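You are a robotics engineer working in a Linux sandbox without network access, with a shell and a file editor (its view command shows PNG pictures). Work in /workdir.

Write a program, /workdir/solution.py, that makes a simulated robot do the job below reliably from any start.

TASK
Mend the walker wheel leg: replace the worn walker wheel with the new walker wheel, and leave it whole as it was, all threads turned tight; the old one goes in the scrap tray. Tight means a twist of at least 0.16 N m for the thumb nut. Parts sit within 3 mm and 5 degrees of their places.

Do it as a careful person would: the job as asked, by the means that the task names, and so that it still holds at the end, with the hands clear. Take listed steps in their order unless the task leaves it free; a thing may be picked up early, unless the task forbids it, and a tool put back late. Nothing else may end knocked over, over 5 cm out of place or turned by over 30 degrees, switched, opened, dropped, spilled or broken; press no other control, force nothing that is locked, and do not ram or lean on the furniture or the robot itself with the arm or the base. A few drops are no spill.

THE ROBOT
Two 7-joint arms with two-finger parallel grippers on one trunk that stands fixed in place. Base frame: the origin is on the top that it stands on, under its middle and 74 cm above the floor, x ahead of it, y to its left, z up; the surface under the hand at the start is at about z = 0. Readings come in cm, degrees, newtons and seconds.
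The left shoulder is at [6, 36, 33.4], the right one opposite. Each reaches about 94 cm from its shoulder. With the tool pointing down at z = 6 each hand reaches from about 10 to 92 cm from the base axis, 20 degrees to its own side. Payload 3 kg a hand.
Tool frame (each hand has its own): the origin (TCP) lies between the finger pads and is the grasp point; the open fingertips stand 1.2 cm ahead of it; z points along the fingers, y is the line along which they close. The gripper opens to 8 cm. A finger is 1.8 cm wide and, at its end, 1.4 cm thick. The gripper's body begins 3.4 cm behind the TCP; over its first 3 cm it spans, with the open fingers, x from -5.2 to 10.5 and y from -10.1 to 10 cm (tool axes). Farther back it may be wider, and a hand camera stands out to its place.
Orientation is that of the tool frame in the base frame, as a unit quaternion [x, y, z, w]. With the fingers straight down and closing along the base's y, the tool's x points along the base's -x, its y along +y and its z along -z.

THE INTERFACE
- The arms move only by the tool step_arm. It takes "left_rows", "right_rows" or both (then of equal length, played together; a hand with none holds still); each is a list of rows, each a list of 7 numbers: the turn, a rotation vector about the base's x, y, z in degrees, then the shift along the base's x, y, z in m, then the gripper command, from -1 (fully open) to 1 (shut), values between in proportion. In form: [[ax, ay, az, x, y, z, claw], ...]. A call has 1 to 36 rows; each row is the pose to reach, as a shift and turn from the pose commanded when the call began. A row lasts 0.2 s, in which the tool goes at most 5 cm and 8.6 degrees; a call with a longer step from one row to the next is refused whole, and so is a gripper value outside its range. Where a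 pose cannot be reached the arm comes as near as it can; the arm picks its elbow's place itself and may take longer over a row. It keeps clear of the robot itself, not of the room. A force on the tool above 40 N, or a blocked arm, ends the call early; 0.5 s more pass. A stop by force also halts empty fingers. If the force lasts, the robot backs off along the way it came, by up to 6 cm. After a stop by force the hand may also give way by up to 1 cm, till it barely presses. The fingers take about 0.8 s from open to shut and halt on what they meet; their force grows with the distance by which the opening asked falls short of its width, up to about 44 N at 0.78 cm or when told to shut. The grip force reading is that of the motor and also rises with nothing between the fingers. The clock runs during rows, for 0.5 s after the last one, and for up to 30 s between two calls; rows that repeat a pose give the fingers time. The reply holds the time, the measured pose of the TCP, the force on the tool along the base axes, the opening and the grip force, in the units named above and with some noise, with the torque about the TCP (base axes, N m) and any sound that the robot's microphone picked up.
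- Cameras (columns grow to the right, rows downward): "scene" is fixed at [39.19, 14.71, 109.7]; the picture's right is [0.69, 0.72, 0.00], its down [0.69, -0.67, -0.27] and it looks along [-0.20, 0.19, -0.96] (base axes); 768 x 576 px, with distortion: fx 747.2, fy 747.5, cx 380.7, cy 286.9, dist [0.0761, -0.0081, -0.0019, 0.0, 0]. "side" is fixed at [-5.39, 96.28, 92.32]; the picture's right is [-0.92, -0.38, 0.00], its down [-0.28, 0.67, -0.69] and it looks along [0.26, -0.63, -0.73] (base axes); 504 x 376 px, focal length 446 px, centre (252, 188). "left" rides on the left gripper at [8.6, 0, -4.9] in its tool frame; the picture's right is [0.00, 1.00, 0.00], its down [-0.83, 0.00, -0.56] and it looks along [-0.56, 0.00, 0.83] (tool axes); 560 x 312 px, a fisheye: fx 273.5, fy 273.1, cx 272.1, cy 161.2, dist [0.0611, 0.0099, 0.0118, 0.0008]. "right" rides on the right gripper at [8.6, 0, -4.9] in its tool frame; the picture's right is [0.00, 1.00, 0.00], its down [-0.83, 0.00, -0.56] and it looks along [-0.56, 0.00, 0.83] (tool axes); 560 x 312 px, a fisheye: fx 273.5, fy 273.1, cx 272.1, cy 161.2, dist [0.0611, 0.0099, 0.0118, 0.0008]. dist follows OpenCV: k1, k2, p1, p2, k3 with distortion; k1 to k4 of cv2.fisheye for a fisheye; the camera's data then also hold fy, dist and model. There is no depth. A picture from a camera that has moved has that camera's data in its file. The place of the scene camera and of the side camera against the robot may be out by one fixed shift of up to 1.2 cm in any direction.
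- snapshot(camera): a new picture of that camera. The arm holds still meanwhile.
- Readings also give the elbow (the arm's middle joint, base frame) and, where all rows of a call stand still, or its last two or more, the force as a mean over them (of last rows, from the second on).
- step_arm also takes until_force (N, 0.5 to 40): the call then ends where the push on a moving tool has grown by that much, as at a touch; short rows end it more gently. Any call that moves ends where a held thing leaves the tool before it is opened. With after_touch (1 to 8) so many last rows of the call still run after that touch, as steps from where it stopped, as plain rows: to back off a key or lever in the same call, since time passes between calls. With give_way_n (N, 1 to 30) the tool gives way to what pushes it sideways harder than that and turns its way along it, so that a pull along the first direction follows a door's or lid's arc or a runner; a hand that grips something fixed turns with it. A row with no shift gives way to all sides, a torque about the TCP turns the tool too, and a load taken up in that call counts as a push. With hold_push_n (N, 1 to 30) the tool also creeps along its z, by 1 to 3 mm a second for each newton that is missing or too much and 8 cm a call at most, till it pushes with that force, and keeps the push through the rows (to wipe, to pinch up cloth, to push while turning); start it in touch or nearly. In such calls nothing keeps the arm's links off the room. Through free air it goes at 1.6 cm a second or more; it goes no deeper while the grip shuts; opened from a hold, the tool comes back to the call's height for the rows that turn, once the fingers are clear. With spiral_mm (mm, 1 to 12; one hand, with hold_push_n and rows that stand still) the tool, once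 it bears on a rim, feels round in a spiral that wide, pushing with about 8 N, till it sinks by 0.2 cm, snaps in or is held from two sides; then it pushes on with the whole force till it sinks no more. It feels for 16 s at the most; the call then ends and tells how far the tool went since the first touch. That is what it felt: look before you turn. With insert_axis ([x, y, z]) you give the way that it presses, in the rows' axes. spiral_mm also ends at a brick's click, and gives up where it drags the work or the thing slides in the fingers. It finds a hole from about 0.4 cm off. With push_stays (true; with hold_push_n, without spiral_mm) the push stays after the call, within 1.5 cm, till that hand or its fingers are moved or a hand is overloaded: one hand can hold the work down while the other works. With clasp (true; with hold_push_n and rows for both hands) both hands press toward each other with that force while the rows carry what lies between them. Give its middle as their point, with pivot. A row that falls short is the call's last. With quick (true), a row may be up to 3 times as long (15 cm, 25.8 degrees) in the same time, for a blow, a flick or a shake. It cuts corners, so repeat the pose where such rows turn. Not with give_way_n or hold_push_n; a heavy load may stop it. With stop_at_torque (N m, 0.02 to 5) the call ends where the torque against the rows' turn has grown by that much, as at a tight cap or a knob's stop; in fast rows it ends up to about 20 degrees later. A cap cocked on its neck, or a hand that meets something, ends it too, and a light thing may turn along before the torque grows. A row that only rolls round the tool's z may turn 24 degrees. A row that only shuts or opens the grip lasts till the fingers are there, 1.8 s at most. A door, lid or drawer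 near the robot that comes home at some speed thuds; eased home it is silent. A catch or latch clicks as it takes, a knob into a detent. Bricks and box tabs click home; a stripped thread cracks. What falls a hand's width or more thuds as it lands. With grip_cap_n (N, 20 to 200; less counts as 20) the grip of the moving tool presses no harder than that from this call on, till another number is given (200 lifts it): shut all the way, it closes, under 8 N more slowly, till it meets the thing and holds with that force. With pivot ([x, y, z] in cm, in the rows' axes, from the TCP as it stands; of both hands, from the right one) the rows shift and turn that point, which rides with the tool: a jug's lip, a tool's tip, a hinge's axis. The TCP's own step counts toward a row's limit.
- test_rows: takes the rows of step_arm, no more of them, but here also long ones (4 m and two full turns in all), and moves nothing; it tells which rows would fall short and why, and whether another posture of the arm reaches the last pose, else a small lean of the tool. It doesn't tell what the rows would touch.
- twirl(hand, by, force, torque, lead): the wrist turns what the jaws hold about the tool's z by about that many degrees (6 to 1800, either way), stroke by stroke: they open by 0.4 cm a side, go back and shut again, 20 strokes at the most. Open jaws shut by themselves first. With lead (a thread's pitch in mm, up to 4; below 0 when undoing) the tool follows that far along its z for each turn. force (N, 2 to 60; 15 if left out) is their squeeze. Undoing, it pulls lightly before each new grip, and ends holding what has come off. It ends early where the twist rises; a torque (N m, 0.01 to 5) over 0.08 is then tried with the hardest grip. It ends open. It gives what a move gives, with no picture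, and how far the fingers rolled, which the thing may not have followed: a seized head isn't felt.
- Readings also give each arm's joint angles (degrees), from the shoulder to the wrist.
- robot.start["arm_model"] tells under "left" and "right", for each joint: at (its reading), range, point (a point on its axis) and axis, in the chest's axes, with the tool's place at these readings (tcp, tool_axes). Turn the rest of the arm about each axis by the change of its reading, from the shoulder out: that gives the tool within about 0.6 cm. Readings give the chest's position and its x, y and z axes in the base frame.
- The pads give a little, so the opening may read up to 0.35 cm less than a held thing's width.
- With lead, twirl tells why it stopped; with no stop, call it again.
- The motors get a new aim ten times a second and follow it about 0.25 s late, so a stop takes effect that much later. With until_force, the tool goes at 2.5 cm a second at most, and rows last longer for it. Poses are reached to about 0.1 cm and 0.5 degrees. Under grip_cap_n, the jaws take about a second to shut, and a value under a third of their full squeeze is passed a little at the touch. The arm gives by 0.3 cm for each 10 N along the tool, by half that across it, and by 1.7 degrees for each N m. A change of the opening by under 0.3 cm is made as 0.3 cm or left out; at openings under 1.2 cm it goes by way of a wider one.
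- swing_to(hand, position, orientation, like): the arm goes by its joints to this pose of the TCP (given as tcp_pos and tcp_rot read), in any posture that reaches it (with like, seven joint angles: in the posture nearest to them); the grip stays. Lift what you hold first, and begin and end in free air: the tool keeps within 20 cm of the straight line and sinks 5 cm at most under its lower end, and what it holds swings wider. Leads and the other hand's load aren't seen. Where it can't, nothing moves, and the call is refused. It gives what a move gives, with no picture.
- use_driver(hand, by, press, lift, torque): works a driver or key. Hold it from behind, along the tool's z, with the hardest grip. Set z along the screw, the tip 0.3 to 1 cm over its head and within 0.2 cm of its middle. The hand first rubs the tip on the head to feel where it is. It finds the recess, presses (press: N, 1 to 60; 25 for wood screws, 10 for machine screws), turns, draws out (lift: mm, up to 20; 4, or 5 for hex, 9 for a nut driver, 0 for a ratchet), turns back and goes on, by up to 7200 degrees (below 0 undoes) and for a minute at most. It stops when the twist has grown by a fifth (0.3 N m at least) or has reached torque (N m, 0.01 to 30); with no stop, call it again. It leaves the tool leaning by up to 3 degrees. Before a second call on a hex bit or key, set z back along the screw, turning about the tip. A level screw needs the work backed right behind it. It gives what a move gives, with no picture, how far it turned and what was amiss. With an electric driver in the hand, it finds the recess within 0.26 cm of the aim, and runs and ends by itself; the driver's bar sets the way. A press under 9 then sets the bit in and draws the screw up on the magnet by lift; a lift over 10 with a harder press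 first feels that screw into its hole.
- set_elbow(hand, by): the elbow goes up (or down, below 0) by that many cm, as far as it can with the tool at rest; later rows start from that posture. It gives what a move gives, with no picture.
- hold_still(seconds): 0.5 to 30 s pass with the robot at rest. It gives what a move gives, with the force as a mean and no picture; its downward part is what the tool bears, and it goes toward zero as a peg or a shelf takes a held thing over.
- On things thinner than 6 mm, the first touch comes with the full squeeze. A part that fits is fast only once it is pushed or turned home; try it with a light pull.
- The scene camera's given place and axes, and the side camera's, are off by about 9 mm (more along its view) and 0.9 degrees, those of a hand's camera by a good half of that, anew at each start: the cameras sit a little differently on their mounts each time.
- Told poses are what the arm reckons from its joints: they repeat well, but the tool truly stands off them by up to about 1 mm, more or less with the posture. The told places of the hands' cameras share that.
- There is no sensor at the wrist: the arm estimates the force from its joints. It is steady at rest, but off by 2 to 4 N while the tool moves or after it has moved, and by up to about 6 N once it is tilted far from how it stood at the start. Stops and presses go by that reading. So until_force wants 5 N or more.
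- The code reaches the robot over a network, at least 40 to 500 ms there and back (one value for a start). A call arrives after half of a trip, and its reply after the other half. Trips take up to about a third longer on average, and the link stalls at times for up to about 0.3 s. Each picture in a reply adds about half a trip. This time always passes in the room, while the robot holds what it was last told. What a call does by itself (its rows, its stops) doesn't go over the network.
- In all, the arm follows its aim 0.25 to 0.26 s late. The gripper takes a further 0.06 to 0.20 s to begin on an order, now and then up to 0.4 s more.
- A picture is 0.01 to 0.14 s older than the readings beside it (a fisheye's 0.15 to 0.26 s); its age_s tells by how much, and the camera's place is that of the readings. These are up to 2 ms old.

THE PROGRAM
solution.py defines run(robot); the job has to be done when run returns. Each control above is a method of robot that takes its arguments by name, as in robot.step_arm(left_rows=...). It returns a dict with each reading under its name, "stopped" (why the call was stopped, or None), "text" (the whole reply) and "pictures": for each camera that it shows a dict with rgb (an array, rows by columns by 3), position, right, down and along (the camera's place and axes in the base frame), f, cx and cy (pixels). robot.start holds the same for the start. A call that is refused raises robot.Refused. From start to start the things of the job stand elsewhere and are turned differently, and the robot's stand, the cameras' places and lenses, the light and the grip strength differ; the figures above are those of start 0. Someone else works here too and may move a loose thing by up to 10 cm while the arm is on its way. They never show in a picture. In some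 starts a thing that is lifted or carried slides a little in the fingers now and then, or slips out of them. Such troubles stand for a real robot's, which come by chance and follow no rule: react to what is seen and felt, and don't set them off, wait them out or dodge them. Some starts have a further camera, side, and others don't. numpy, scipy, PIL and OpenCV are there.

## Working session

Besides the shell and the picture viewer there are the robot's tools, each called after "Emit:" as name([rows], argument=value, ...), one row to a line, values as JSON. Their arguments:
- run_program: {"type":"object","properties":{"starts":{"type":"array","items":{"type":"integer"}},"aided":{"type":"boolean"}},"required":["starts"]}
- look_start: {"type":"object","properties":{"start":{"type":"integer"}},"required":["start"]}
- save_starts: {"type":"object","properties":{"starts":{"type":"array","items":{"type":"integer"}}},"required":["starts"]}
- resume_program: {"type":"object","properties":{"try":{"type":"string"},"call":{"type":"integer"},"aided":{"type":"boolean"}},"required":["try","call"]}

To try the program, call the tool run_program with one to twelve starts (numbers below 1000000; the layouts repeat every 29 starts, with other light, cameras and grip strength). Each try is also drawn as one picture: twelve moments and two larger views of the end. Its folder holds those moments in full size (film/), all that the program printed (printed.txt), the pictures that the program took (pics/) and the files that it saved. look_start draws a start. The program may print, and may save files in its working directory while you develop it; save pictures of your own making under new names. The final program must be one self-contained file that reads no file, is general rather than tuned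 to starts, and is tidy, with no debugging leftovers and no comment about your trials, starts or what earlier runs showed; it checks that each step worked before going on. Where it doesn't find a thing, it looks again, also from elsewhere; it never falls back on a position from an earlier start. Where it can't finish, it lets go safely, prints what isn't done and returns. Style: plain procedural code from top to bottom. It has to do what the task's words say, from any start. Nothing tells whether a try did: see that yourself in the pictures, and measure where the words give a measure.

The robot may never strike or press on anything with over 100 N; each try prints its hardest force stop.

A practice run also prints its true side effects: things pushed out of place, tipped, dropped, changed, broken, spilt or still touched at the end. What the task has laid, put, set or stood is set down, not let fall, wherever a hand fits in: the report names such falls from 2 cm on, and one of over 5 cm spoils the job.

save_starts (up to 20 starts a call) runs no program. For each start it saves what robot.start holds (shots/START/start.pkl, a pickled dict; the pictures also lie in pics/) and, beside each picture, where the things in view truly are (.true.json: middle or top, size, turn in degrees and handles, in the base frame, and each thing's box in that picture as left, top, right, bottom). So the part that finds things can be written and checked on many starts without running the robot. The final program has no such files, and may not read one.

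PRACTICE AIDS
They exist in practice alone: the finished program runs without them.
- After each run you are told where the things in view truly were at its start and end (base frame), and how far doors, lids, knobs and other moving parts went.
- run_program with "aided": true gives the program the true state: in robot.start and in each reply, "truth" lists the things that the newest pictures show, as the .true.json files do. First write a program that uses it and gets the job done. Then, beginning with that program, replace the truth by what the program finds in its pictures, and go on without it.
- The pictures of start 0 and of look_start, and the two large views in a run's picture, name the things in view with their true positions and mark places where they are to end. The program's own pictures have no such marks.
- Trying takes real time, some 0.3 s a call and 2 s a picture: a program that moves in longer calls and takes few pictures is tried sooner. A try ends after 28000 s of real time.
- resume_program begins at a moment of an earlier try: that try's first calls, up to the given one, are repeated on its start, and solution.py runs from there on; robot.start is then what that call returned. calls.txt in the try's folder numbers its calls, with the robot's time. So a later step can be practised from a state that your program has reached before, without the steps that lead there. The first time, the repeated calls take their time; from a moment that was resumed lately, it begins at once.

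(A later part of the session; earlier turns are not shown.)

```bash
cd /workdir; cat p5_plan.py p4_parts.py
```

```text
# ---------------------------------------------------------------- keeping clear

def block(place, x, y, z, radius=0.0):
    """An upright box, widened by radius, that spans x, y and z in the axes of place (x, y, yaw)."""
    yaw = place[2] if len(place) > 2 else 0
    return np.r_[place[:2], heading(yaw), x, y, z, radius]


def post(place, radius, top, bottom=-9):
    return block(place[:2], (0, 0), (0, 0), (bottom, top), radius)


def gaps(balls, skip=()):
    """How far each ball (x, y, z, radius) is from the nearest known thing."""
    things = [b for name, blocks in S.blocks.items() if name not in skip for b in blocks]
    x, y, cos, sin, x0, x1, y0, y1, z0, z1, radius = np.array(things).T
    dx, dy, z = balls[:, :1] - x, balls[:, 1:2] - y, balls[:, 2:3]
    u, v = cos * dx + sin * dy, cos * dy - sin * dx
    flat = np.hypot(u - np.clip(u, x0, x1), v - np.clip(v, y0, y1)) - radius
    up = np.maximum(z - z1, z0 - z)
    return np.where((flat > 0) & (up > 0), np.hypot(flat, up), np.maximum(flat, up)).min(1) - balls[:, 3]


def note_robot():
    S.blocks = {"robot": [post([0, 0], 5, 5), block([0, 0], (-12, 3), (0, 0), (-9, 11), 2.5), post([-6, 0], 2, 200)]}
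    for hand in HANDS:
        shoulder = S.arm[hand]["point"][0]
        S.blocks["robot"] += [block(shoulder[:2], (-8, 0), (0, 0), (-9, 14), 7.3), post(shoulder, 7, 21),
                              post(shoulder, 10, 27, 21), post(shoulder, 13, 48, 27)]


def note_jig(jig):
    S.blocks["jig"] = [block(jig, (-5.5, 28.5), (-4.7, 4.7), (-9, 1.6)), block(jig, (0, 30), (-1.5, 1.5), (-9, 5.5)),
                       block(jig, (4, 28), (9.3, 15.7), (-9, 1)), block(jig, (7, 25), (12, 13), (-9, 1.8)),
                       *[block(jig, (x - 1.5, x + 1.5), (-3.5, 3.5), (-9, CLAMP_TOP + 0.5)) for x in CLAMPS]]
    S.blocks["axle"] = [post(jig, 1.5, 13), post(jig, 0.9, 15)]
    S.blocks["bench"] = [block(jig, (-200, 200), (-200, -35), (-9, 200)),     # the wall behind it
                         block(jig, (-200, -42), (-200, 200), (-9, 9)),       # the other work on it
                         block(jig, (-200, -56), (-200, -12), (-9, 28))]


def note_leaflet(place):
    """The leaflet, and the space behind it, which no camera has seen."""
    half_length, half_depth, ridge, top = LEAFLET
    ends = (-half_length - 0.5, half_length + 0.5)
    S.blocks["leaflet"] = [block(place, ends, (-half_depth, half_depth + (ridge - half_depth) * part),
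                                 (-9, top * (part + 0.1))) for part in np.arange(0, 0.95, 0.1)]
    S.blocks["leaflet"].append(block(place, (-half_length, 80), (-60, -2), (42, 200)))


def hand_balls(pose, width):
    fingers = [(0, side * (width / 2 + y), z, r) for side in (-1, 1) for y, z, r in ((0.7, 0.3, 0.9), (1.2, -1.8, 1.3))]
    balls = np.array(fingers + HAND_BALLS)
    balls[:, :3] = pose[:3] + turn(*pose[3:]).apply(balls[:, :3])
    if S.held in WHEELS:
        tyre = circle(pose[:3] - [0, 0, HUB_GRIP - 1.5], TYRE - 1.5, 12)
        balls = np.vstack([balls, np.c_[tyre, np.full(12, 1.5)]])
    return balls


def hand_gap(poses, skip, width):
    return gaps(np.vstack([hand_balls(pose, width) for pose in poses]), skip).min()


def room(hand, poses, skip=(), width=5.0):
    """The least gap between the arm and the things, and the least margin of its joints, over the poses."""
    gap, margin = hand_gap(poses, skip, width), np.inf
    for pose in poses:
        points, spare = posture(hand, pose)
        forearm = np.c_[points[4] + np.outer([0, 0.3, 0.6], points[3] - points[4]), [7.5, 8, 7]]
        gap, margin = min(gap, gaps(forearm, [*skip, "robot"]).min()), min(margin, spare)
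        if margin < LEAST_MARGIN:
            break
    return gap, margin


def yaws(hand, xy, step=10):
    return easy_yaw(hand, xy) + np.arange(-150, 151, step)


def merit(hand, poses, skip=(), width=5.0):
    """How roomy and easy the poses are for the arm; zero if it cannot take them."""
    between = [pose for a, b in zip(poses, poses[1:]) for pose in line(a, b, 1.5)]
    if hand_gap(poses, skip, width) < LEAST_GAP or between and hand_gap(between, skip, width) < LEAST_GAP:
        return 0
    gap, margin = room(hand, poses, skip, width)
    if gap < LEAST_GAP or margin < LEAST_MARGIN:
        return 0
    return 2 + min(gap, 4) + min(margin, 25) / 10


def ranked(hand, options, skip=(), width=5.0, least=0):
    """Those options (lists of poses) that the arm can take, the best first."""
    options = [np.array(poses, float) for poses in options]
    merits = np.array([merit(hand, poses, skip, width) for poses in options])
    efforts = np.array([np.linalg.norm(poses[0] - S.pose[hand]) / (150 if S.held else 300) for poses in options])
    return [options[i] for i in np.argsort(efforts - merits) if merits[i] > least]


def ways(hand, start, goal):
    """Paths between two poses, the short ones first: up, round the shoulder, perhaps by a place to turn at, and down."""
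    lowest = max(start[2], goal[2])
    shoulder, bearing = S.arm[hand]["point"][0][:2], (polar(hand, start)[1] + polar(hand, goal)[1]) / 2
    places = [shoulder + reach * heading(bearing + side) for reach in (34, 44, 54) for side in (-36, -18, 0, 18, 36)]
    places += [pose[:2] + [ahead, 0] for pose in (start, goal) for ahead in (0, 10)]
    found = []
    for z in lowest + np.array([up for up in (0, 3.5, 7, 11, 16, 22, 30) if up == 0 or lowest + up < 42]):
        first, last = np.r_[start[:2], z, start[3:]], np.r_[goal[:2], z, goal[3:]]
        found.append([first, last])
        for xy in places:
            middle = [np.r_[xy, first[2:]], np.r_[xy, last[2:]]]
            found += [[first, *middle, last], [*middle, last] if start[2] < goal[2] else [first, *middle]]
    found = [np.array([start, *way, goal]) for way in found]
    for stops in sorted(found, key=lambda stops: np.linalg.norm(np.diff(stops[:, :3], axis=0), axis=1).sum() + len(stops)):
        yield [pose for a, b in zip(stops, stops[1:]) if abs(b - a).max() > 0.01 for pose in arc(hand, a, b)] + [goal]


def routes(hand, goal, skip, width):
    """Paths to the goal: those that keep well clear as they are found, then the clearest of the others."""
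    gap, margin = room(hand, [S.pose[hand], goal], skip, width)
    need, spare, narrow = min(2.5, gap - 0.3), min(2, margin - 2), []
    for path in ways(hand, S.pose[hand], goal):
        gap = hand_gap(path, skip, width)
        if gap > need:
            gap, margin = room(hand, path, skip, width)
            if gap > need and margin > spare:
                yield path
                continue
        narrow.append((gap, path))
    for _, path in sorted(narrow, key=lambda entry: -entry[0])[:30]:
        gap, margin = room(hand, path, skip, width)
        if gap > min(LEAST_GAP, need) and margin > LEAST_MARGIN:
            yield path


def objection(hand, path, after=()):
    """Why the robot could not take the path and the poses after it, or None."""
    picks = np.unique(np.linspace(0, len(path) - 1, 36 - len(after)).round().astype(int))
    rows = rows_for(hand, [*(path[i] for i in picks), *after], [S.width[hand]] * 36)
    try:
        text = S.robot.test_rows(**{f"{hand}_rows": rows})["text"]
    except S.robot.Refused as refusal:
        text = f"the rows fall short: {refusal}"
    if "fall short" in text:
        log("TEST", len(rows), text[text.find("(row"):][:60], "NCP" if "no clear posture" in text else "AP", path[-1])
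    return text if "fall short" in text else None


def travel(hand, options, skip=(), width=None):
    """Go to the first pose of the first option that can be reached, and return that option."""
    options = options[:30]
    paths = [routes(hand, poses[0], skip, max(S.width[hand], width or 3)) for poses in options]
    for tries in (2, 10):
        for i, poses in enumerate(options):
            for path in islice(paths[i], tries):
                reason = objection(hand, path, poses[1:])
                if not reason:
                    if play(hand, path, width):
                        raise Trouble(f"the {hand} arm was stopped on its way")
                    return poses
                if "no clear posture" in reason:
                    paths[i] = []
                    break
    raise Trouble(f"the {hand} arm finds no clear way")


def withdraw(hand):
    """Draw the hand in, high above the table; a wrist that has flipped over is swung back on the way."""
    shoulder = S.arm[hand]["point"][0][:2]
    bearing = -SIDE[hand] * np.clip(-SIDE[hand] * polar(hand, S.pose[hand])[1], -20, 45)
    near = np.r_[shoulder + 38 * heading(bearing), max(S.pose[hand][2], 38), bearing, 0]
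    if is_twisted(hand):
        play(hand, line(S.pose[hand], np.r_[S.pose[hand][:2], max(S.pose[hand][2], 28), S.pose[hand][3:]]))
        S.reply = S.robot.swing_to(hand=hand, position=near[:3].tolist(), orientation=turn(bearing).as_quat().tolist(),
                                   like=[-SIDE[hand] * float(bearing), -30, 0, 138, 0, 70, 0])
        adopt(hand)
        log("swing", reading(hand, "joint angles"), S.reply["stopped"])
    elif S.pose[hand][2] < 30:
        travel(hand, [[near]])
    play(hand, arc(hand, S.pose[hand], near))


def is_twisted(hand):
    upper_arm, forearm = abs(reading(hand, "joint angles")[[2, 4]])
    return upper_arm > 70 or forearm > 100


def use(hand):
    """Rest the other hand out of the way, and bring this one out."""
    other = HANDS[hand == "right"]
    if other not in S.resting:
        withdraw(other)
        S.resting[other], away = S.pose[other], 35 if other == "left" else -50
        play(other, arc(other, S.pose[other], np.r_[S.arm[other]["point"][0][:2] + 38 * heading(away), 42, away, 0]))
    S.hand = hand
    if hand in S.resting:
        play(hand, arc(hand, S.pose[hand], S.resting.pop(hand)))
    if is_twisted(hand):
        withdraw(hand)

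# ---------------------------------------------------------------- seeing the small parts

def unit(vectors):
    return vectors / (np.linalg.norm(vectors, axis=-1, keepdims=True) + 1e-9)


def waist(part):
    """The height of the middle of a part's round side."""
    return (part.foot + part.face) / 2


def outline(part, count):
    """Points on a part's edges, its underside at the origin, and which show from +x above and from +x below."""
    rings = [(part.radius, part.face, 1), (part.radius, part.foot, -1), *part.holes]
    circles = [circle([0, 0, z], radius, count if radius == part.radius else count // 2) for radius, z, _ in rings]
    points, ends = np.vstack(circles), np.repeat([end for *_, end in rings], [len(ring) for ring in circles])
    in_front = (points[:, 0] > 0.4 * part.radius) & (np.arange(len(points)) < 2 * count)
    return points, (ends > 0) | in_front, (ends < 0) | in_front


def contrast(pic):
    """The picture on a scale that shows steps alike in light and in shade."""
    return 70 * np.log(pic["rgb"].astype(np.float32) + 20)


def rater(pic, part, blur):
    """A function that tells how well the part fits the picture at given middles and axes: on average, and in sum."""
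    gy, gx = np.gradient(cv2.GaussianBlur(contrast(pic), (0, 0), blur), axis=(0, 1))
    slope = gx + 1j * gy
    grain = (slope ** 2).sum(2) / ((abs(slope) ** 2).sum(2) + 9 / blur)
    tone = cv2.blur(colour(pic, part.colour), (3, 3)) * pic.get("open", 1)
    rings, above, below = outline(part, 24)
    sides = lattice([0], [-part.radius, part.radius], np.linspace(part.foot, part.face, 6)[1:-1])
    models = [np.vstack([rings, sides]), np.vstack([ahead(rings), sides + [0, 0, 0.001]]),
              circle([0, 0, waist(part)], 0.72 * part.radius, 8)]

    def rate(middles, axes):
        sight = unit(camera(pic)[0] - middles)
        end_on = (sight * axes).sum(1, keepdims=True)
        front = unit(sight - end_on * axes)
        frames = np.stack([front, np.cross(axes, front), axes], 1)
        pixels, onward, body = (project(pic, middles[:, None] + (model - [0, 0, waist(part)]) @ frames) for model in models)
        weights = np.c_[np.where(end_on > 0, above, below), np.repeat(1 - end_on ** 2, len(sides), 1)]
        agree = (sample(pic, grain, pixels) * (outward(pixels, onward) @ [1, -1j]) ** 2).real
        agree *= ramp(sample(pic, tone, body).mean(1, keepdims=True), -0.2, 0.5)
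        return np.array([np.average(agree, 1, weights), ((agree - 0.3) * weights).sum(1)])

    return rate, tone


def spot_part(pic, part, place, half, lying=False):
    """The best match for a part that stands, or perhaps lies, on the level of place: its score and its middle."""
    rate, tone = rater(pic, part, 1.0)
    step = np.linalg.norm(camera(pic)[0] - place) / pic["f"] * 2
    ticks = np.arange(-half, half + step, step)
    middles = lattice(place[0] + ticks, place[1] + ticks, [place[2] + waist(part)])
    size = int(2 * part.radius / step) | 1
    middles = middles[sample(pic, cv2.blur(tone, (size, size)), project(pic, middles)) > 0.15]
    best = (0.0, place)
    for axis in [UP, *circle([0, 0, 0], 1, 16)[:8 if lying else 0]] if len(middles) else []:
        scores = np.concatenate([rate(some, np.tile(axis, (len(some), 1)))[0]
                                 for some in np.array_split(middles, len(middles) // 4000 + 1)])
        best = max(best, (scores.max(), middles[scores.argmax()]), key=lambda found: found[0])
    return best


def fit_part(pic, part, guess, slack, reaches=(4, 3, 2)):
    """The place of an upright part's underside and its lean, and the share of its outline that agrees."""
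    points, shown, _ = outline(part, 60)
    x, y = camera(pic)[0][:2] - guess[:2]
    points, image = placed(points[shown], [0, 0, np.degrees(np.arctan2(y, x))]), contrast(pic)
    v, agree = fit_round(pic, lambda v, reach: find_edges(pic, image, points, v, reach), guess, np.array(slack), reaches)
    return v, agree / len(points)


def fit_pose(pics, part, guess):
    """How well, with which middle and with which axis, a part fits the pictures; the first shows it at guess."""
    chance = np.random.default_rng(0)
    ray = camera(pics[0])[0] - guess
    middles = guess + np.outer(chance.uniform(-0.8, 2.5, 12000), ray / ray[2]) + chance.normal(0, 0.2, (12000, 3))
    axes = unit(chance.normal(0, 1, (12000, 3)))
    for blur, spread in ((3, 0.2), (2.5, 0.15), (2, 0.1), (1.5, 0.07), (1.2, 0.05), (1, 0.03), (1, 0.02), (1, 0.01)):
        scores, gains = np.mean([rater(pic, part, blur)[0](middles, axes) for pic in pics], 0)
        order = np.argsort(-gains)
        best = scores[order[0]], middles[order[0]], axes[order[0]]
        kept = np.repeat(order[:100], 20)
        middles = middles[kept] + chance.normal(0, spread, (2000, 3))
        axes = unit(axes[kept] + chance.normal(0, 1.2 * spread, (2000, 3))) * chance.choice([-1, 1], (2000, 1))
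    return best
```

```bash
cd /workdir; sed -n 1,420p p6_job.py
```

```text
# ---------------------------------------------------------------- small moves

def moved(hand, **changes):
    pose = S.pose[hand].copy()
    for name, value in changes.items():
        pose[{"xy": slice(0, 2), "z": 2, "yaw": 3, "tilt": 4}[name]] = value
    return pose


def glide(hand, goal, pace=2.0):
    if play(hand, line(S.pose[hand], goal, pace) + [goal]) not in (None, "out of reach"):
        raise Trouble(f"the {hand} hand was stopped on its way")


def rise(hand, z, pace=2.0):
    glide(hand, moved(hand, z=max(z, S.pose[hand][2])), pace)


def feel(hand, z, force=5, pace=0.15):
    """Go straight to the height z, or as far as a touch allows; tells whether there was one."""
    for _ in range(5):
        before = tcp(hand)[2]
        if not play(hand, line(S.pose[hand], moved(hand, z=z), pace), until_force=force):
            return False
        if abs(tcp(hand)[2] - before) < 0.12:
            break
    return True


def settle(hand, goal, within=0.04):
    """Go to a pose nearby and work off what the readings say is missing."""
    for _ in range(4):
        S.pose[hand][:3] += 0.8 * (tcp(hand) - S.pose[hand][:3])
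        glide(hand, goal, 1.5)
        if np.linalg.norm((tcp(hand) - goal[:3]) * [1, 1, 0.5]) < within:
            break


def let_go(hand, width):
    if S.held:
        S.place[S.held], S.held = tcp(hand) * [1, 1, 0], None
    play(hand, [S.pose[hand]] * 2, width)


def grip(hand, name, radius):
    """Shut the jaws on a round thing; they open again unless it is between them."""
    opening = S.width[hand]
    play(hand, [S.pose[hand]] * 2, 0)
    width = reading(hand, "gripper_width")
    log("grip", name, width, tcp(hand))
    if abs(width - 2 * radius) > 0.35:
        let_go(hand, opening)
        return False
    S.held, S.held_width = name, width
    return True


# ---------------------------------------------------------------- finding the things

def views(hand, target, distance, headings=None, tilts=(34, 20)):
    """Poses from which the hand camera sees the target from that far or a little farther, past a held wheel too."""
    tilts, sides = ([S.pose[hand][4]], (-18, 18)) if S.held in WHEELS else (tilts, [0])
    for sight in distance + np.array([0, 6, 12]):
        options = [[np.r_[target - turn(yaw, tilt).apply(CAMERA + sight * SIGHT + [0, side, 0]), yaw, tilt]]
                   for yaw in (yaws(hand, target, 30) if headings is None else headings) for tilt in tilts for side in sides]
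        options = ranked(hand, options, width=8, least=4)
        if options:
            break
    return options


def search(hand, name, distance, spot, also=()):
    """Look for a thing where it was last, and then all round; spot(pic, middle) gives its place or None."""
    last = np.r_[S.place[name][:2], 0]
    others = [other for other in S.blocks if other not in ("bench", "robot")]
    around = np.vstack([circle(last, 15, 5), circle(last, 32, 8)])
    for middle in [last, last, *also, *around[gaps(np.c_[around, np.zeros(len(around))], others) > 0]]:
        options = [poses for poses in views(hand, middle, distance) if abs(poses[0] - S.pose[hand]).max() > 8]
        try:
            travel(hand, options, width=None if S.held else 8)
        except Trouble:
            continue
        place = spot(look(hand), middle)
        log("search", name, middle, place)
        if place is not None:
            S.place[name] = place
            return note(name)
    raise Trouble(f"the {name} was not found")


def note(name):
    """Mark a loose thing's place as taken."""
    place = S.place[name]
    if name == "tray":
        across, wall = (-TRAY_HALF, TRAY_HALF), (TRAY_HALF - 0.5, TRAY_HALF)
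        S.blocks[name] = [block(place, across, across, (-9, TRAY_FLOOR))]
        S.blocks[name] += [block(place + [0, 0, side], across, wall, (-9, TRAY_TOP)) for side in (0, 90, 180, 270)]
    elif name in WHEELS:
        S.blocks[name] = [post(place, TYRE, place[2] + RIM_TOP + 0.4), post(place, 1.5, place[2] + HUB_TOP)]
    else:
        S.blocks[name] = [post(place, PARTS[name].radius, place[2] + PARTS[name].face)]


def tray_in(pics, middle, half=16):
    fit, place = spot_tray(pics, middle, half)
    log("tray", fit, place)
    return place if fit > 0.35 else None


def find_tray(hand):
    def spot(pic, middle):
        if S.held:
            hidden = np.ones(pic["rgb"].shape[:2], np.float32)
            tyre = np.vstack([circle(tcp(hand) - [0, 0, z], TYRE + 0.5) for z in (1, HUB_GRIP)])
            pic["open"] = cv2.fillConvexPoly(hidden, cv2.convexHull(np.int32(project(pic, tyre))), 0)
        return tray_in([pic], middle)

    search(hand, "tray", 30, spot)


def wheel_in(pic, name, middle, half, levels=(0,), least=0.45):
    """The place of the named wheel's underside in the picture, or None."""
    other = S.place.get(WHEELS[name == WORN])
    score, at = spot_rim(pic, middle, half, RIM_TOP + np.array(levels), 0.2, other)
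    log("wheel", name, score, at)
    return at - [0, 0, RIM_TOP] if score > least else None


def look_from(hand, pose):
    """A picture from a pose that lies above everything on the table."""
    pose = np.array(pose, float)
    if play(hand, arc(hand, S.pose[hand], pose) + [pose]) not in (None, "out of reach"):
        raise Trouble(f"the {hand} arm was stopped on its way")
    return look(hand)


def survey(hand):
    """Find the jig and the leaflet, learn how the camera sits, then find the tray and the new wheel."""
    pics, levels = [], WHEEL_SEAT + RIM_TOP + np.array([-1.5, 0, 1.5])
    score, axle = 0, None
    rise(hand, 32)
    for pose in SURVEY:
        pics.append(look_from(hand, pose))
        score, axle = max((score, axle), spot_rim(pics[-1], np.array([35, 5]), 45, levels, 0.25), key=lambda f: f[0])
        if len(pics) > 1 and score > 0.45:
            break
    else:
        raise Trouble("the worn wheel was not found")
    for yaw in (0, 25, -25):
        pics.append(look_from(hand, [axle[0] + 2, axle[1] - 6, 35, yaw, 8]))
        jig_fit, jig = spot_jig(pics, axle)
        leaflet_fit, leaflet = spot_leaflet(pics, jig)
        log("survey", score, axle, jig_fit, jig, leaflet_fit, leaflet)
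        if jig_fit > 0.1 and leaflet_fit > 0.4:
            break
    else:
        raise Trouble("the jig and its leaflet were not found")
    note_jig(jig)
    note_leaflet(leaflet)
    S.place[WORN] = np.r_[axle[:2], WHEEL_SEAT]
    note(WORN)
    if not (calibrate(hand) or calibrate(hand)):
        raise Trouble("the axle could not be measured")
    S.axle, S.overview = S.place[WORN][:2], pics
    note_jig(np.r_[S.axle, jig[2]])
    wheels = [wheel_in(pic, NEW, S.axle, 45) for pic in pics]
    for name, place in (("tray", tray_in(pics, S.axle, 36)), (NEW, next((at for at in wheels if at is not None), None))):
        S.place[name] = S.axle if place is None else place
        if place is None and name == NEW:
            search(hand, NEW, 40, lambda pic, middle: wheel_in(pic, NEW, middle, 35))
        elif place is None:
            find_tray(hand)
        note(name)
    return True


def calibrate(hand):
    """Look at a wheel from five sides, to learn how the camera sits and where exactly the wheel is."""
    def stands(name, yaw, back, height):
        x, y, z = S.place[name] + [0, 0, RIM_TOP]
        poses = [[*[x, y] - b * heading(yaw), z + h, yaw, tilt]
                 for b, h in ((back, height), (0, 11)) for tilt in (0, 17, 34)]
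        return [option for pose in poses for option in ranked(hand, [[pose]], width=8, least=4)]

    spans = {name: [yaw for yaw in yaws(hand, S.place[name])[4:-4] if stands(name, yaw, 0, 11)]
             for name in WHEELS if name in S.place}
    name, span = max(spans.items(), key=lambda item: len(item[1]))
    if len(span) < 3:
        return False
    if abs(span[-1] - S.pose[hand][3]) < abs(span[0] - S.pose[hand][3]):
        span.reverse()
    pics = []
    for i, (back, height) in zip(np.linspace(0, len(span) - 1, 5), ((0, 11), (5, 9.5), (0, 8.5), (-3, 12), (0, 11))):
        with suppress(Trouble):
            travel(hand, stands(name, span[round(i)], back, height), width=8)
            pics.append(look(hand))
    centre = fit_mount(hand, pics, S.place[name] + [0, 0, RIM_TOP])
    if centre is None:
        return False
    S.place[name] = centre - [0, 0, RIM_TOP]
    S.calibrated.add(hand)
    note(name)
    return True


# ---------------------------------------------------------------- the small parts

def tips_down(tilt):
    """How far the fingertips' lowest corners lie below the TCP."""
    return heading(abs(tilt)) @ [TIP, 0.8]


def table_grips(hand, place, name):
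    """The ways to take a part that stands at place, each as (pose to look from, pose above, pose of the grip)."""
    for lead in (4, 0):
        options = [[[*place[:2] + lead * heading(yaw), 7.5, yaw, 0], [*place[:2], 3.5, yaw, 0], [*place[:2], TIP, yaw, 0]]
                   for yaw in yaws(hand, place, 15)]
        options = ranked(hand, options, [name], 2 * PARTS[name].radius + 1.6)
        if options:
            break
    return options


def free_spots(hand, radius):
    """Bare places on the table: the open ones, near the axle and easy for the hand, first."""
    ticks = np.arange(-34, 35, 2)
    spots = lattice(S.axle[0] + ticks, S.axle[1] + ticks, [0])
    patch = np.vstack([circle([0, 0, 0], (radius + 2.5) * part, 16) for part in (0.25, 0.6, 1)])
    bare = np.max([sample(pic, cv2.blur(colour(pic, "wood"), (3, 3)), project(pic, spots[:, None] + patch))
                   for pic in S.overview], 0).min(1)
    space = gaps(np.c_[spots, np.full(len(spots), radius)])
    reach = np.linalg.norm(spots - S.arm[hand]["point"][0] * [1, 1, 0], axis=1)
    costs = np.linalg.norm(spots[:, :2] - S.axle, axis=1) - 2.5 * np.minimum(space, 6) + (reach - 50) ** 2 / 40
    return [spots[i] for i in np.argsort(costs) if bare[i] > 0.5 and space[i] > 1.5 and 30 < reach[i] < 75]


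def touch_down(hand, z, doubt=0.4):
    """Lower the hand, at last very slowly, to a touch that is due at the height z; tells whether it came there."""
    touched = feel(hand, z + doubt + 0.05, pace=0.3) or feel(hand, z - doubt, pace=0.07)
    return touched and tcp(hand)[2] < z + doubt


def park(hand, name, tilts=((0, 0),)):
    """Set the held part down on a free place of the table.

    tilts lists, the best first, pairs of a tilt to set it down with and a tilt that its next grip needs room for.
    """
    part = PARTS[name]
    width, spots = 2 * part.radius + 1.6, free_spots(hand, part.radius)
    leeway = [[*1.5 * heading(angle), 0, 0, 0] for angle in (0, 90, 180, 270)]
    trials = [(7, spot) for spot in spots[:60]] + list(product((5.5, 0), spots[::2]))
    for (tilt, next_tilt), (least, spot) in product(tilts, trials):
        stages = [(7.5, tilt), (tips_down(tilt), tilt), (tips_down(next_tilt), next_tilt)]
        options = [[[*spot[:2], z, yaw, lean] for z, lean in stages] for yaw in yaws(hand, spot, 15)]
        with suppress(Trouble):
            travel(hand, [[*poses, *poses[-1] + leeway] for poses in ranked(hand, options, (), width, least)[:4]])
            glide(hand, moved(hand, z=4))
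            if touch_down(hand, *((1.7, 0.7) if tilt else (TIP + max(part.tips, 0), 0.4))):
                let_go(hand, width)
                log("parked", name, tcp(hand), S.pose[hand][3:], least, next_tilt)
                note(name)
                return rise(hand, 7.5)
            log("park: early touch", tcp(hand))
            rise(hand, 7.5)
    raise Trouble("there is no free place on the table")


def mask(pic, name, dismissed):
    """Hide the round things that might be taken for the named part."""
    pic["open"] = np.ones(pic["rgb"].shape[:2], np.float32)
    known = [(S.place[other] + [0, 0, HUB_TOP], 1.6) for other in WHEELS if other in S.blocks]
    known += [(S.place[other] + [0, 0, waist(part)], part.radius + 0.2)
              for other, part in PARTS.items() if other != name and other in S.blocks]
    known += [(np.r_[S.axle, z], 1.5) for z in (11, 12.5, 14)] + [(place, 1) for place in dismissed]
    for place, radius in known:
        cv2.fillConvexPoly(pic["open"], np.int32(project(pic, circle(place, radius, 16))), 0)


def find_part(hand, name):
    """Look for a part, and then at it from three sides. Returns its middle and its axis."""
    part, dismissed, poses = PARTS[name], [], []
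    S.blocks.pop(name, None)

    def spot(pic, middle):
        for _ in range(2):
            mask(pic, name, dismissed)
            score, guess = spot_part(pic, part, middle, 7 if middle[2] else 15, lying=name != "washer")
            log("part", name, score, guess)
            if score < 0.42:
                break
            pics = [pic]
            for side in (-100, 0, 100):
                with suppress(Trouble):
                    travel(hand, views(hand, guess, 15, easy_yaw(hand, guess) + side + np.array([-25, 0, 25]), (0, 15)))
                    pics.append(look(hand))
            score, *pose = fit_pose(pics, part, guess)
            log("pose", name, score, *pose, len(pics)); keep(name, pics, guess)
            if score > 0.5 and len(pics) > 1:
                poses.append(pose)
                return pose[0] - [0, 0, waist(part)]
            dismissed.append(guess)
        return None

    search(hand, name, 22, spot, [np.r_[S.axle, WHEEL_SEAT + RIM_TOP]])
    middle, axis = poses[0]
    return middle, axis if part.sided or axis[2] > 0 else -axis


def turnings(axis, yaw, tilt):
    """For a grip at this yaw and tilt, the best first: a lean that the part can be left at, and a tilt that does it."""
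    lean = np.degrees(np.arctan2(axis[:2] @ heading(yaw), axis[2]))
    found = []
    for goal, miss in product((-180, -90, 0, 90, 180), (0, -6, 6, -12, 12, -20, 20, -28, 28)):
        if TABLE_TILTS[0] <= tilt + goal + miss - lean <= TABLE_TILTS[-1] and (abs(miss) < 15 or not goal):
            found.append((abs(goal) + abs(miss), goal, tilt + goal + miss - lean))
    return [entry[1:] for entry in sorted(found)] or [(180, tilt)]


def fetch(hand, name, middle, axis):
    """Take a part however it lies, and set it down in the open, turned as far toward upright as the hand can."""
    part = PARTS[name]
    width, toward = 2 * part.radius + 1.2, np.degrees(np.arctan2(axis[1], axis[0]))
    floor = max(middle[2] - abs(axis[2]) * (part.face - part.foot) / 2 - np.hypot(*axis[:2]) * part.radius, 0)
    headings = [*yaws(hand, middle, 15), *wrap(toward + np.array([0, 180]), easy_yaw(hand, middle))]
    choices = []
    del S.blocks[name]
    for yaw, tilt, aside, short in product(headings, TABLE_TILTS, (0, -0.4, 0.4), (0, 0.7, 1.4)):
        askew = abs(axis[:2] @ heading(yaw + 90))
        if askew < 0.3:
            z = max(middle[2] + 0.4, floor + tips_down(tilt) + min(part.tips, 0.15)) + short
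            poses = np.array([[*middle[:2] + aside * heading(yaw), z + up, yaw, tilt] for up in (5, 0)])
            if hand_gap(poses[1:], (), width) > LEAST_GAP:
                worth = merit(hand, poses, width=width)
                cost = abs(turnings(axis, yaw, tilt)[0][0]) / 20 + 6 * short + 4 * abs(aside) + 8 * askew + abs(tilt) / 40
                choices += [(cost - worth / 2 + S.chance.uniform(0, 1), poses, short)] if worth else []
    choices.sort(key=lambda choice: choice[0])
    taken = travel(hand, [poses for _, poses, _ in choices], width=width)
    low = taken[1] - [0, 0, next(short for _, poses, short in choices if poses is taken), 0, 0]
    settle(hand, low + [0, 0, 2.5, 0, 0], 0.08)
    if not feel(hand, low[2] + 0.5, pace=0.2):
        feel(hand, low[2], pace=0.07)
    log("fetch", name, low, taken[1][2] - low[2], tcp(hand))
    held = grip(hand, name, part.radius)
    rise(hand, taken[0][2], 1)
    if held:
        tilts = []
        for goal, group in groupby(turnings(axis, *low[3:]), key=lambda way: way[0]):
            nexts = (TABLE_TILTS[-(goal > 0)], TABLE_TILTS[-2 if goal > 0 else 1], 0) if goal else [0]
            tilts += [pair[::-1] for pair in product(nexts, [tilt for _, tilt in group][::2])]
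        park(hand, name, tilts)


def secure(hand, name):
    """Find a part that has fallen, and see that it lies on the table, out of the wheels' way."""
    middle, axis = find_part(hand, name)
    if S.place[name][2] > 0.25 and abs(axis[2]) > 0.5 or middle[2] > 1.75 or np.linalg.norm(middle[:2] - S.axle) < 10:
        fetch(hand, name, middle, axis)
    return name in S.blocks


def make_ready(hand, name):
    """Find a part; tells whether it stands ready on the table, and brings it a step nearer to that if not."""
    middle, axis = find_part(hand, name)
    if axis[2] > 0.97 and S.place[name][2] < 0.25 and table_grips(hand, middle, name):
        return True
    fetch(hand, name, middle, axis)
    return False


def pick_part(hand, name):
    """Take a part that stands on the table. Returns how it sits in the fingers, or None."""
    part = PARTS[name]
    S.ready.discard(name)
    try:
        _, above, low = travel(hand, table_grips(hand, S.place[name], name), width=2 * part.radius + 1.6)
    except Trouble:
        return fetch(hand, name, *find_part(hand, name))
    del S.blocks[name]
    pic = look(hand)
    score, at = spot_part(pic, part, S.place[name] * [1, 1, 0], 2)
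    log("part", name, score, at)
    if score < 0.55:
        return None
    v, agree = fit_part(pic, part, at * [1, 1, 0], [1, 1, 0, 0, 0])
    shift, S.place[name] = np.linalg.norm(v[:2] - low[:2]), v[:3]
    log("fit", name, v, agree, shift, low)
    if shift > 1:
        return None
    glide(hand, np.r_[v[:2], above[2:]])
    settle(hand, np.r_[v[:2], low[2] + 0.5, low[3:]])
    grasp = None
    if touch_down(hand, low[2]):
        floor = tcp(hand)[2]
        glide(hand, moved(hand, xy=v[:2], z=floor + (part.tips if part.tips > 0 else -0.03)))
        seen, agree = fit_part(look(hand), part, v[:3], [0.015, 0.015, 0.2, 0, 0], (5, 3, 2))
        grasp = SimpleNamespace(ahead=(v[:2] - tcp(hand)[:2]) @ heading(low[3]), below=tcp(hand)[2] - floor + TIP,
                                seen_below=tcp(hand)[2] - (seen[2] if agree > 0.3 else v[2]))
        log("ref", name, floor, seen[:3] - v[:3], agree, np.array(list(vars(grasp).values())))
        grip(hand, name, part.radius)
    rise(hand, low[2] + 6)
    return grasp if S.held else None


def held_offset(hand, part, grasp):
    """How far the held part looks to be off the place in the fingers that it was taken at."""
    expected = tcp(hand) + [*grasp.ahead * heading(S.pose[hand][3]), -grasp.seen_below]
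    v, agree = fit_part(look(hand), part, expected, [0.2, 0.2, 0, 0, 0], (8, 5, 3, 2))
    log("held", placed([v[:3] - expected], [0, 0, -S.pose[hand][3]])[0] * 10, agree)
    return (v - np.r_[expected, 0, 0])[:2] if agree > 0.3 else None


def over_axle(hand, z, offset=0):
    return np.r_[S.axle - offset, z, easy_yaw(hand, S.axle), 0]


def by_axle(name):
    return name not in S.place or np.linalg.norm(S.place[name][:2] - S.axle) < 2
```

```bash
cd /workdir; sed -n 420,820p p6_job.py; cat probe_base.py probe_flip.py; cat lg.sh ed.py
```

```text
def grip_on_axle(hand, name):
    """Take hold of a part that sits on the axle; tells whether it is there."""
    part = PARTS[name]
    travel(hand, [[over_axle(hand, 17)]], ["axle"], 2 * part.radius + 1.6)
    settle(hand, over_axle(hand, 16.6), 0.06)
    feel(hand, (S.nut if name == "thumb nut" else part.seat) + part.tips + TIP, 8, 0.5)
    if grip(hand, name, part.radius):
        return True
    rise(hand, 17)
    return False


def roll(hand, yaw):
    count = int(abs(yaw - S.pose[hand][3]) / 23) + 1
    return play(hand, [moved(hand, yaw=y) for y in np.linspace(S.pose[hand][3], yaw, count + 1)[1:]])


def stroke(hand, way):
    """Take the nut anew and turn it by one stroke: way is 1 to undo it, -1 to do it up."""
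    part, middle = PARTS["thumb nut"], easy_yaw(hand, S.axle)
    if S.held:
        let_go(hand, 2 * part.radius + 1)
    roll(hand, middle - way * STROKE / 2)
    settle(hand, moved(hand, xy=S.axle, z=S.nut + part.tips + TIP), 0.08)
    if not grip(hand, "thumb nut", part.radius):
        raise Trouble("the thumb nut is not between the fingers")
    glide(hand, moved(hand, z=S.pose[hand][2] + way * PITCH))
    roll(hand, middle + way * STROKE / 2)
    S.nut = min(S.nut + way * PITCH * STROKE / 360, THREAD_TOP)


def nut_lifts(hand):
    before = tcp(hand)[2]
    play(hand, line(S.pose[hand], moved(hand, z=before + 0.5), 0.1), until_force=11)
    log("pull", tcp(hand)[2] - before)
    return tcp(hand)[2] > before + 0.35


def unscrew(hand):
    for _ in range(14):
        stroke(hand, 1)
        if S.nut > THREAD_TOP - PITCH and nut_lifts(hand):
            S.nut = THREAD_TOP
            return
    raise Trouble("the thumb nut does not come off")


def start_thread(hand):
    for _ in range(4):
        stroke(hand, -1)
        stroke(hand, -1)
        if not nut_lifts(hand):
            return
        S.nut = THREAD_TOP
        feel(hand, THREAD_TOP + PARTS["thumb nut"].tips + TIP - 0.2, 6)
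    raise Trouble("the thumb nut does not take its thread")


def screw_tight(hand):
    """Run the nut down its thread, and twist it until it will not turn any further."""
    part = PARTS["thumb nut"]
    if S.nut > THREAD_TOP - PITCH:
        start_thread(hand)
    while S.nut > part.seat + 1.3 * PITCH:
        stroke(hand, -1)
    let_go(hand, 2 * part.radius + 1)
    roll(hand, easy_yaw(hand, S.axle))
    for _ in range(8):
        settle(hand, moved(hand, xy=S.axle, z=part.seat + part.tips + TIP + 0.1), 0.08)
        S.reply = S.robot.twirl(hand=hand, by=540, force=20, torque=TORQUE, lead=10 * PITCH)
        adopt(hand)
        S.width[hand] = float(reading(hand, "gripper_width"))
        log("twirl", S.reply["text"].split("\n")[-3:], S.reply["stopped"], S.reply.get("fingers rolled"))
        if "twist" in S.reply["text"] and abs(S.reply["fingers rolled"]) < 20:
            return
    raise Trouble("the thumb nut does not come tight")


def take_off(hand, name):
    """Take a small part off the axle and lay it on the table."""
    if by_axle(name) and grip_on_axle(hand, name):
        if name == "thumb nut":
            unscrew(hand)
        rise(hand, AXLE_TOP + TIP + 1.2, 0.5)
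        park(hand, name)
        S.ready.add(name)
        return True
    if name not in S.place:
        raise Trouble(f"the {name} is not between the fingers")
    try:
        return secure(hand, name)
    except Trouble:
        stand_down(hand)     # it may come to light under the worn wheel
        return True


def gather(hand):
    return all(name in S.blocks or secure(hand, name) for name in PARTS)


def thread_on(hand, name, grasp):
    """Lower the held part over the axle; tells whether it went down to its seat."""
    part = PARTS[name]
    top = AXLE_TOP + grasp.below
    travel(hand, [[over_axle(hand, top + 1.2)]], ["axle"])
    offset = held_offset(hand, part, grasp)
    if offset is None or np.linalg.norm(offset) > 0.15:
        S.doubts += 1
        if S.doubts % 3:
            return False
        offset = np.zeros(2)
    offset = offset + grasp.ahead * heading(S.pose[hand][3])
    settle(hand, over_axle(hand, top + 0.15, offset))
    start = S.pose[hand]
    play(hand, [start + [*0.08 * np.sin(np.pi * t) * heading(900 * t), -0.4 * t, 0, 0] for t in np.linspace(0, 1, 21)[1:]])
    log("helix", (tcp(hand) - start[:3]) * 10, reading(hand, "contact_force"))
    seat = THREAD_TOP if name == "thumb nut" else part.seat
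    feel(hand, seat + grasp.below - 0.3, 6, 0.25)
    height = tcp(hand)[2] - grasp.below
    log("down", name, height)
    if height < (AXLE_TOP - 0.25 if name == "axle cap" else seat + 0.3):
        return True
    rise(hand, top + 1.2, 0.5)
    return False


def press_home(hand):
    """Push the held cap down on the axle, and see that it sits there."""
    part = PARTS["axle cap"]
    play(hand, line(S.pose[hand], moved(hand, z=part.seat + part.tips + TIP - 1.2), 0.1), until_force=30)
    glide(hand, moved(hand, z=tcp(hand)[2]))
    let_go(hand, 2 * part.radius + 1.2)
    rise(hand, 18)
    v, agree = fit_part(look(hand), part, np.r_[S.axle, part.seat], [0.05, 0.05, 0.3, 0, 0], (6, 4, 3, 2))
    log("cap", v, agree)
    return agree > 0.4 and v[2] < part.seat + 0.25


def put_on(hand, name):
    """Take a small part from the table and put it back on the axle."""
    if not (by_axle(name) and grip_on_axle(hand, name)):
        grasp = pick_part(hand, name) if name in S.ready or make_ready(hand, name) else None
        if grasp is None:
            return False
        if not thread_on(hand, name, grasp):
            park(hand, name)
            S.ready.add(name)
            return False
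    S.doubts = 0
    if name == "axle cap":
        return press_home(hand)
    if name == "thumb nut":
        screw_tight(hand)
    let_go(hand, 2 * PARTS[name].radius + 1.2)
    rise(hand, 18)
    return True


# ---------------------------------------------------------------- the wheels

def wheel_stands(hand, place, lift, skip, aheads=(0,)):
    """The ways to hold a wheel whose underside is at place, each as (high pose, pose above, pose of the grip).

    Close to the robot's own body, the high pose has to lie some way ahead.
    """
    found = []
    for tilt in [S.pose[hand][4]] if S.held else WHEEL_TILTS:
        grips = [np.array([*place[:2], place[2] + HUB_GRIP, yaw, tilt]) for yaw in yaws(hand, place)]
        options = [pose + [[ahead, 0, lift, 0, 0], [0, 0, 3, 0, 0], [0] * 5] for pose in grips for ahead in aheads]
        found += ranked(hand, options, skip)[:20]
    return found


def is_threaded(name):
    return by_axle(name) and S.place[name][2] > WHEEL_SEAT - 1


def wheel_grips(hand, name):
    """The ways to take the wheel where it is, and the things that they may touch."""
    skip, aheads = ([name, "axle"], [0]) if is_threaded(name) else ([name], [0, 8])
    return wheel_stands(hand, S.place[name], 9, skip, aheads), skip


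def hands_for(name):
    """The hands that have room to take this wheel, the better one first."""
    worth = {}
    for hand in HANDS:
        options, skip = wheel_grips(hand, name)
        if options:
            gap, margin = room(hand, options[0], skip)
            worth[hand] = min(gap, 2.5) + min(margin, 15) / 10 + 0.4 * (hand in S.calibrated) + 0.1 * (hand == S.hand)
    return sorted(worth, key=worth.get, reverse=True)


def pick_wheel(name):
    """Take a wheel by its hub and lift it clear; tells whether that worked."""
    for hand in hands_for(name):
        use(hand)
        if hand in S.calibrated or calibrate(hand) or calibrate(hand):
            with suppress(Trouble):
                high, above, low = travel(hand, *wheel_grips(hand, name), 5)
                break
    else:
        raise Trouble(f"the {name} lies out of reach")
    if is_threaded(name):
        above = high
    glide(hand, above)
    pic = look(hand)
    at = wheel_in(pic, name, S.place[name], 3, [S.place[name][2]], 0.25)
    v = None if at is None else fit_wheel(pic, at + [0, 0, RIM_TOP], [1, 1, 1, 5, 5])
    log("fit", name, v, hand, high, low)
    del S.blocks[name]
    if v is not None:
        S.place[name] = v[:3] - [0, 0, RIM_TOP]
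        note(name)
        aim = np.r_[v[:2], low[2:]]
        if np.linalg.norm(S.place[name] + [0, 0, HUB_GRIP] - low[:3]) < 0.7 and not objection(hand, [aim]):
            settle(hand, moved(hand, xy=v[:2], z=min(above[2] - 0.5, low[2] + 6)), 0.06)
            feel(hand, low[2], 8, 0.4)
            if tcp(hand)[2] < low[2] + 0.4 and grip(hand, name, 1.5):
                del S.blocks[name]
            rise(hand, above[2], 1)
    glide(hand, high)
    return S.held == name


def find_wheel(hand, name):
    """Look for a wheel, unless its place is known."""
    if name not in S.blocks:
        search(hand, name, 32, lambda pic, middle: wheel_in(pic, name, middle, 22, [0, 1.8, WHEEL_SEAT]))


def held_wheel(hand):
    """The held wheel's underside from the TCP, and its lean."""
    pic = look(hand)
    guess = tcp(hand) + [0, 0, RIM_TOP - HUB_GRIP]
    score, at = spot_rim(pic, guess, 1.5, guess[2] + np.arange(-1.5, 1, 0.4), 0.1)
    v = fit_wheel(pic, at if score > 0.3 else guess, [1, 1, 1, 10, 10])
    log("held wheel", score, None if v is None else v - [*guess, 0, 0])
    return (None, None) if v is None else (posed(np.array([0, 0, -RIM_TOP]), v) - tcp(hand), v[3:])


def lay_wheel(hand, place, skip, rim=0.0):
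    """Lower the held wheel to place and let go of it there, unless it meets something on the way."""
    high, _, low = travel(hand, wheel_stands(hand, place, 8.5, skip))
    offset, _ = held_wheel(hand)
    offset = np.array([0, 0, -HUB_GRIP]) if offset is None else offset
    glide(hand, moved(hand, xy=place[:2] - offset[:2], z=place[2] + max(rim, 1.5) + 1 - offset[2]))
    feel(hand, place[2] - offset[2] - 0.6, 6, 0.25)
    down = tcp(hand)[2] + offset[2] < place[2] + 1.6
    log("laid", tcp(hand) + offset, place)
    if down:
        name = S.held
        let_go(hand, 5)
        S.place[name] = np.array(place, float)
        note(name)
    rise(hand, high[2])
    return down


def in_tray(hand):
    pic = look(hand)
    at = wheel_in(pic, WORN, S.place[WORN], 8, [TRAY_FLOOR])
    fit, tray = spot_tray([pic], S.place["tray"], 8)
    log("in tray", at, fit, tray)
    return at is not None and np.linalg.norm(at[:2] - tray[:2]) < 3.2


def lay_aside(hand):
    """Set the held wheel down on a free place of the table."""
    for spot in free_spots(hand, TYRE)[:40:4]:
        with suppress(Trouble):
            if lay_wheel(hand, spot, []):
                return
    raise Trouble("there is no free place on the table")


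def scrap_worn_wheel(hand):
    find_tray(hand)
    if not S.held:
        find_wheel(hand, WORN)
        if np.linalg.norm(S.place[WORN][:2] - S.place["tray"][:2]) < 3.2 and in_tray(hand):
            return True
        if not pick_wheel(WORN):
            return False
    return lay_wheel(S.hand, np.r_[S.place["tray"][:2], TRAY_FLOOR], ["tray"], TRAY_TOP) and in_tray(S.hand)


def slide_on(hand):
    """Lower the held wheel over the axle; tells whether it went down to its seat."""
    seat = np.r_[S.axle, WHEEL_SEAT]
    high, _, low = travel(hand, wheel_stands(hand, seat, 9.3, ["axle"]))
    for _ in range(3):
        offset, lean = held_wheel(hand)
        if offset is None:
            return False
        nod = lean @ heading(S.pose[hand][3] + 90)
        if abs(nod) < 1.2:
            break
        if not WHEEL_TILTS[0] - 5 < S.pose[hand][4] - nod < WHEEL_TILTS[1] + 5:
            return False
        glide(hand, moved(hand, tilt=S.pose[hand][4] - nod))
    top = AXLE_TOP - offset[2]
    settle(hand, moved(hand, xy=S.axle - offset[:2], z=top + 0.3), 0.05)
    start = tcp(hand)
    if feel(hand, top - 1.5):
        log("caught", tcp(hand) - start)
        play(hand, [S.pose[hand]] * 3, hold_push_n=6, spiral_mm=4, insert_axis=[0, 0, -1])
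        adopt(hand)
        log("spiral", tcp(hand) - start, S.reply["text"][-200:])
    if tcp(hand)[2] < top - 0.6:
        feel(hand, WHEEL_SEAT - offset[2] - 0.5, 9, 0.4)
    log("seat", tcp(hand) + offset)
    if tcp(hand)[2] + offset[2] < WHEEL_SEAT + 1:
        let_go(hand, 5)
    rise(hand, high[2], 1)
    return not S.held


def is_mounted(hand):
    seat = np.r_[S.axle, WHEEL_SEAT]
    v = fit_wheel(look(hand), seat + [0, 0, RIM_TOP], [1, 1, 1, 5, 5])
    log("mounted", v)
    if v is None or np.linalg.norm(v[:3] - seat - [0, 0, RIM_TOP]) > 0.5:
        return False
    S.place[NEW] = seat
    note(NEW)
    return True


def mount_new_wheel(hand):
    find_wheel(hand, NEW)
    if is_threaded(NEW) and is_mounted(hand):
        return True
    if not pick_wheel(NEW):
        return False
    if slide_on(S.hand):
        return is_mounted(S.hand)
    lay_aside(S.hand)
    return False


# ---------------------------------------------------------------- the job

def stand_down(hand):
    """Set down whatever is held, and lift the hand clear."""
    with suppress(Trouble, Slipped):
        beside, over = np.linalg.norm(tcp(hand)[:2] - S.axle) > 2, tcp(hand)[2] - AXLE_TOP
        if S.held in WHEELS and (beside or over > HUB_GRIP):
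            lay_aside(hand)
        elif S.held in PARTS and (beside or over > TIP + 0.3):
            park(hand, S.held, [(round(S.pose[hand][4]), 0)])
    with suppress(Trouble, Slipped):
        if S.held:
            feel(hand, TIP, pace=0.3)
    if not S.width[hand]:
        let_go(hand, reading(hand, "gripper_width") + 1.6)
    with suppress(Trouble):
        rise(hand, 19)


def carry_out(step, *arguments):
    """Try a step, each time from a safe state, until it tells that it has worked."""
    troubles = 0
    for _ in range(20):
        try:
            use(S.hand if S.held else "right")
            if step(S.hand, *arguments):
                return
        except Slipped:
            stand_down(S.hand)
        except (Trouble, S.robot.Refused) as trouble:
            log("TROUBLE", trouble)
            troubles += 1
            if troubles == 3:
                raise
            stand_down(S.hand)
    raise Trouble("many tries have failed")


def run(robot):
    begin(robot)
    note_robot()
    steps = [("find the things", survey)]
    steps += [(f"take the {name} off", take_off, name) for name in PARTS]
    steps += [("put the worn wheel in the tray", scrap_worn_wheel), ("gather the small parts", gather),
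              ("put the new wheel on", mount_new_wheel)]
    steps += [(f"put the {name} on", put_on, name) for name in reversed(PARTS)]
    try:
        while steps:
            carry_out(*steps[0][1:])
            steps.pop(0)
    except (Trouble, robot.Refused) as trouble:
        print(f"Stopped: {trouble}. Not done:", ", ".join(step[0] for step in steps))
    stand_down(S.hand)
    if not steps:
        print("Done.")


def true_of(name):
    key={"washer":"axle washer","spacer":"spacer bush"}.get(name,name)
    for t in S.truth or []:
        if t["name"]==key: return t

def setup94(robot):
    begin(robot); note_robot()
    S.width["right"]=float(reading("right","gripper_width"))
    S.mount["right"]=np.array([0.25,0.36,0.17,0.22,0.31,-0.76]); S.calibrated.add("right")
    S.axle=np.array([35.92,3.93]); note_jig(np.r_[S.axle,89.64]); note_leaflet(np.array([61,27.02,91.34]))
    S.resting["left"]=None
    for n,p in {WORN:[*S.axle,6.4],NEW:[15.72,-10.67,0],"tray":[40.68,-18.03,15],"axle cap":[47.92,-0.03,0],"thumb nut":[53.97,-6.05,0],"washer":[12.01,9.93,0],"spacer":[23.96,-0.1,0]}.items():
        S.place[n]=np.array(p,float); note(n)

def shot(hand):
    r=S.robot.snapshot(camera=hand); S.truth=r.get("truth")
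    if isinstance(S.truth,dict): S.truth=S.truth.get("things")
    pic=r["pictures"][hand]
    return dict(pic, hand=hand, position=np.array(pic["position"], float))


look = shot
_keep = keep
def keep(name, pics, guess):
    S.true = true_of(name)
    log("TRUE", S.true and (S.true["centre"], S.true["tilt"]))
    _keep(name, pics, guess)

def overview(hand):
    rise(hand,32)
    S.overview=[look_from(hand,p) for p in SURVEY[:2]]
def run(robot):
    setup94(robot); hand="right"; overview(hand)
    for name in ("thumb nut","axle cap","spacer"):
        try:
            for k in range(1 if name=="spacer" else 2):
                S.blocks.pop(name,None)
                middle,axis=find_part(hand,name)
                print(name,"flip",middle.round(2),axis.round(2),S.true and (S.true["centre"],S.true["tilt"]))
                fetch(hand,name,middle,-axis)
            for k in range(5):
                ok=make_ready(hand,name)
                print(name,"recover",ok,S.true and (S.true["centre"],S.true["tilt"]),round(S.reply["clock"]))
                if ok: break
        except (Trouble,Slipped) as e:
            print(name,"trouble",e); stand_down(hand)
#!/bin/bash
# lg.sh run start [from-time] : condensed log
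awk -v t=${3:-0} -v u=${4:-99999} '$1>=t && $1<=u' runs/$1_start$2/log.txt | grep -v "grip thumb nut [23]\|pull 0.0" | sed -e 's/hand would fall short: row //; s/right joints allow[^]]*\]//; s/left joints allow[^]]*\]//; s/(the readings are from after the stop)//; s/the commanded pose [a-z ,'"'"']*//; s/np.float64//g; s/  */ /g; s/the arm would meet //; s/short by //; s/degrees/d/; s/another posture of the arm reaches the last pose/AP/; s/no clear posture reaches the last pose from here/NCP/; s/; it does with the tool turned.*about the base axes//' | cut -c1-${W:-170}
def sub(f,a,b,n=1):
    s=open(f).read(); assert s.count(a)>=1,(f,a); assert n!=1 or s.count(a)==1,(f,a,s.count(a)); open(f,'w').write(s.replace(a,b))
def fn(f,name,new):
    """replace top-level function name by new text ('' deletes)"""
    import re
    s=open(f).read()
    m=re.search(r'^def %s\(.*?(?=^def |^# -----|^class |\Z)'%name,s,re.S|re.M); assert m,name
    last=m.end()==len(s)
    open(f,'w').write(s[:m.start()]+(new.strip('\n')+('\n' if last else '\n\n\n') if new else '')+s[m.end():])
```

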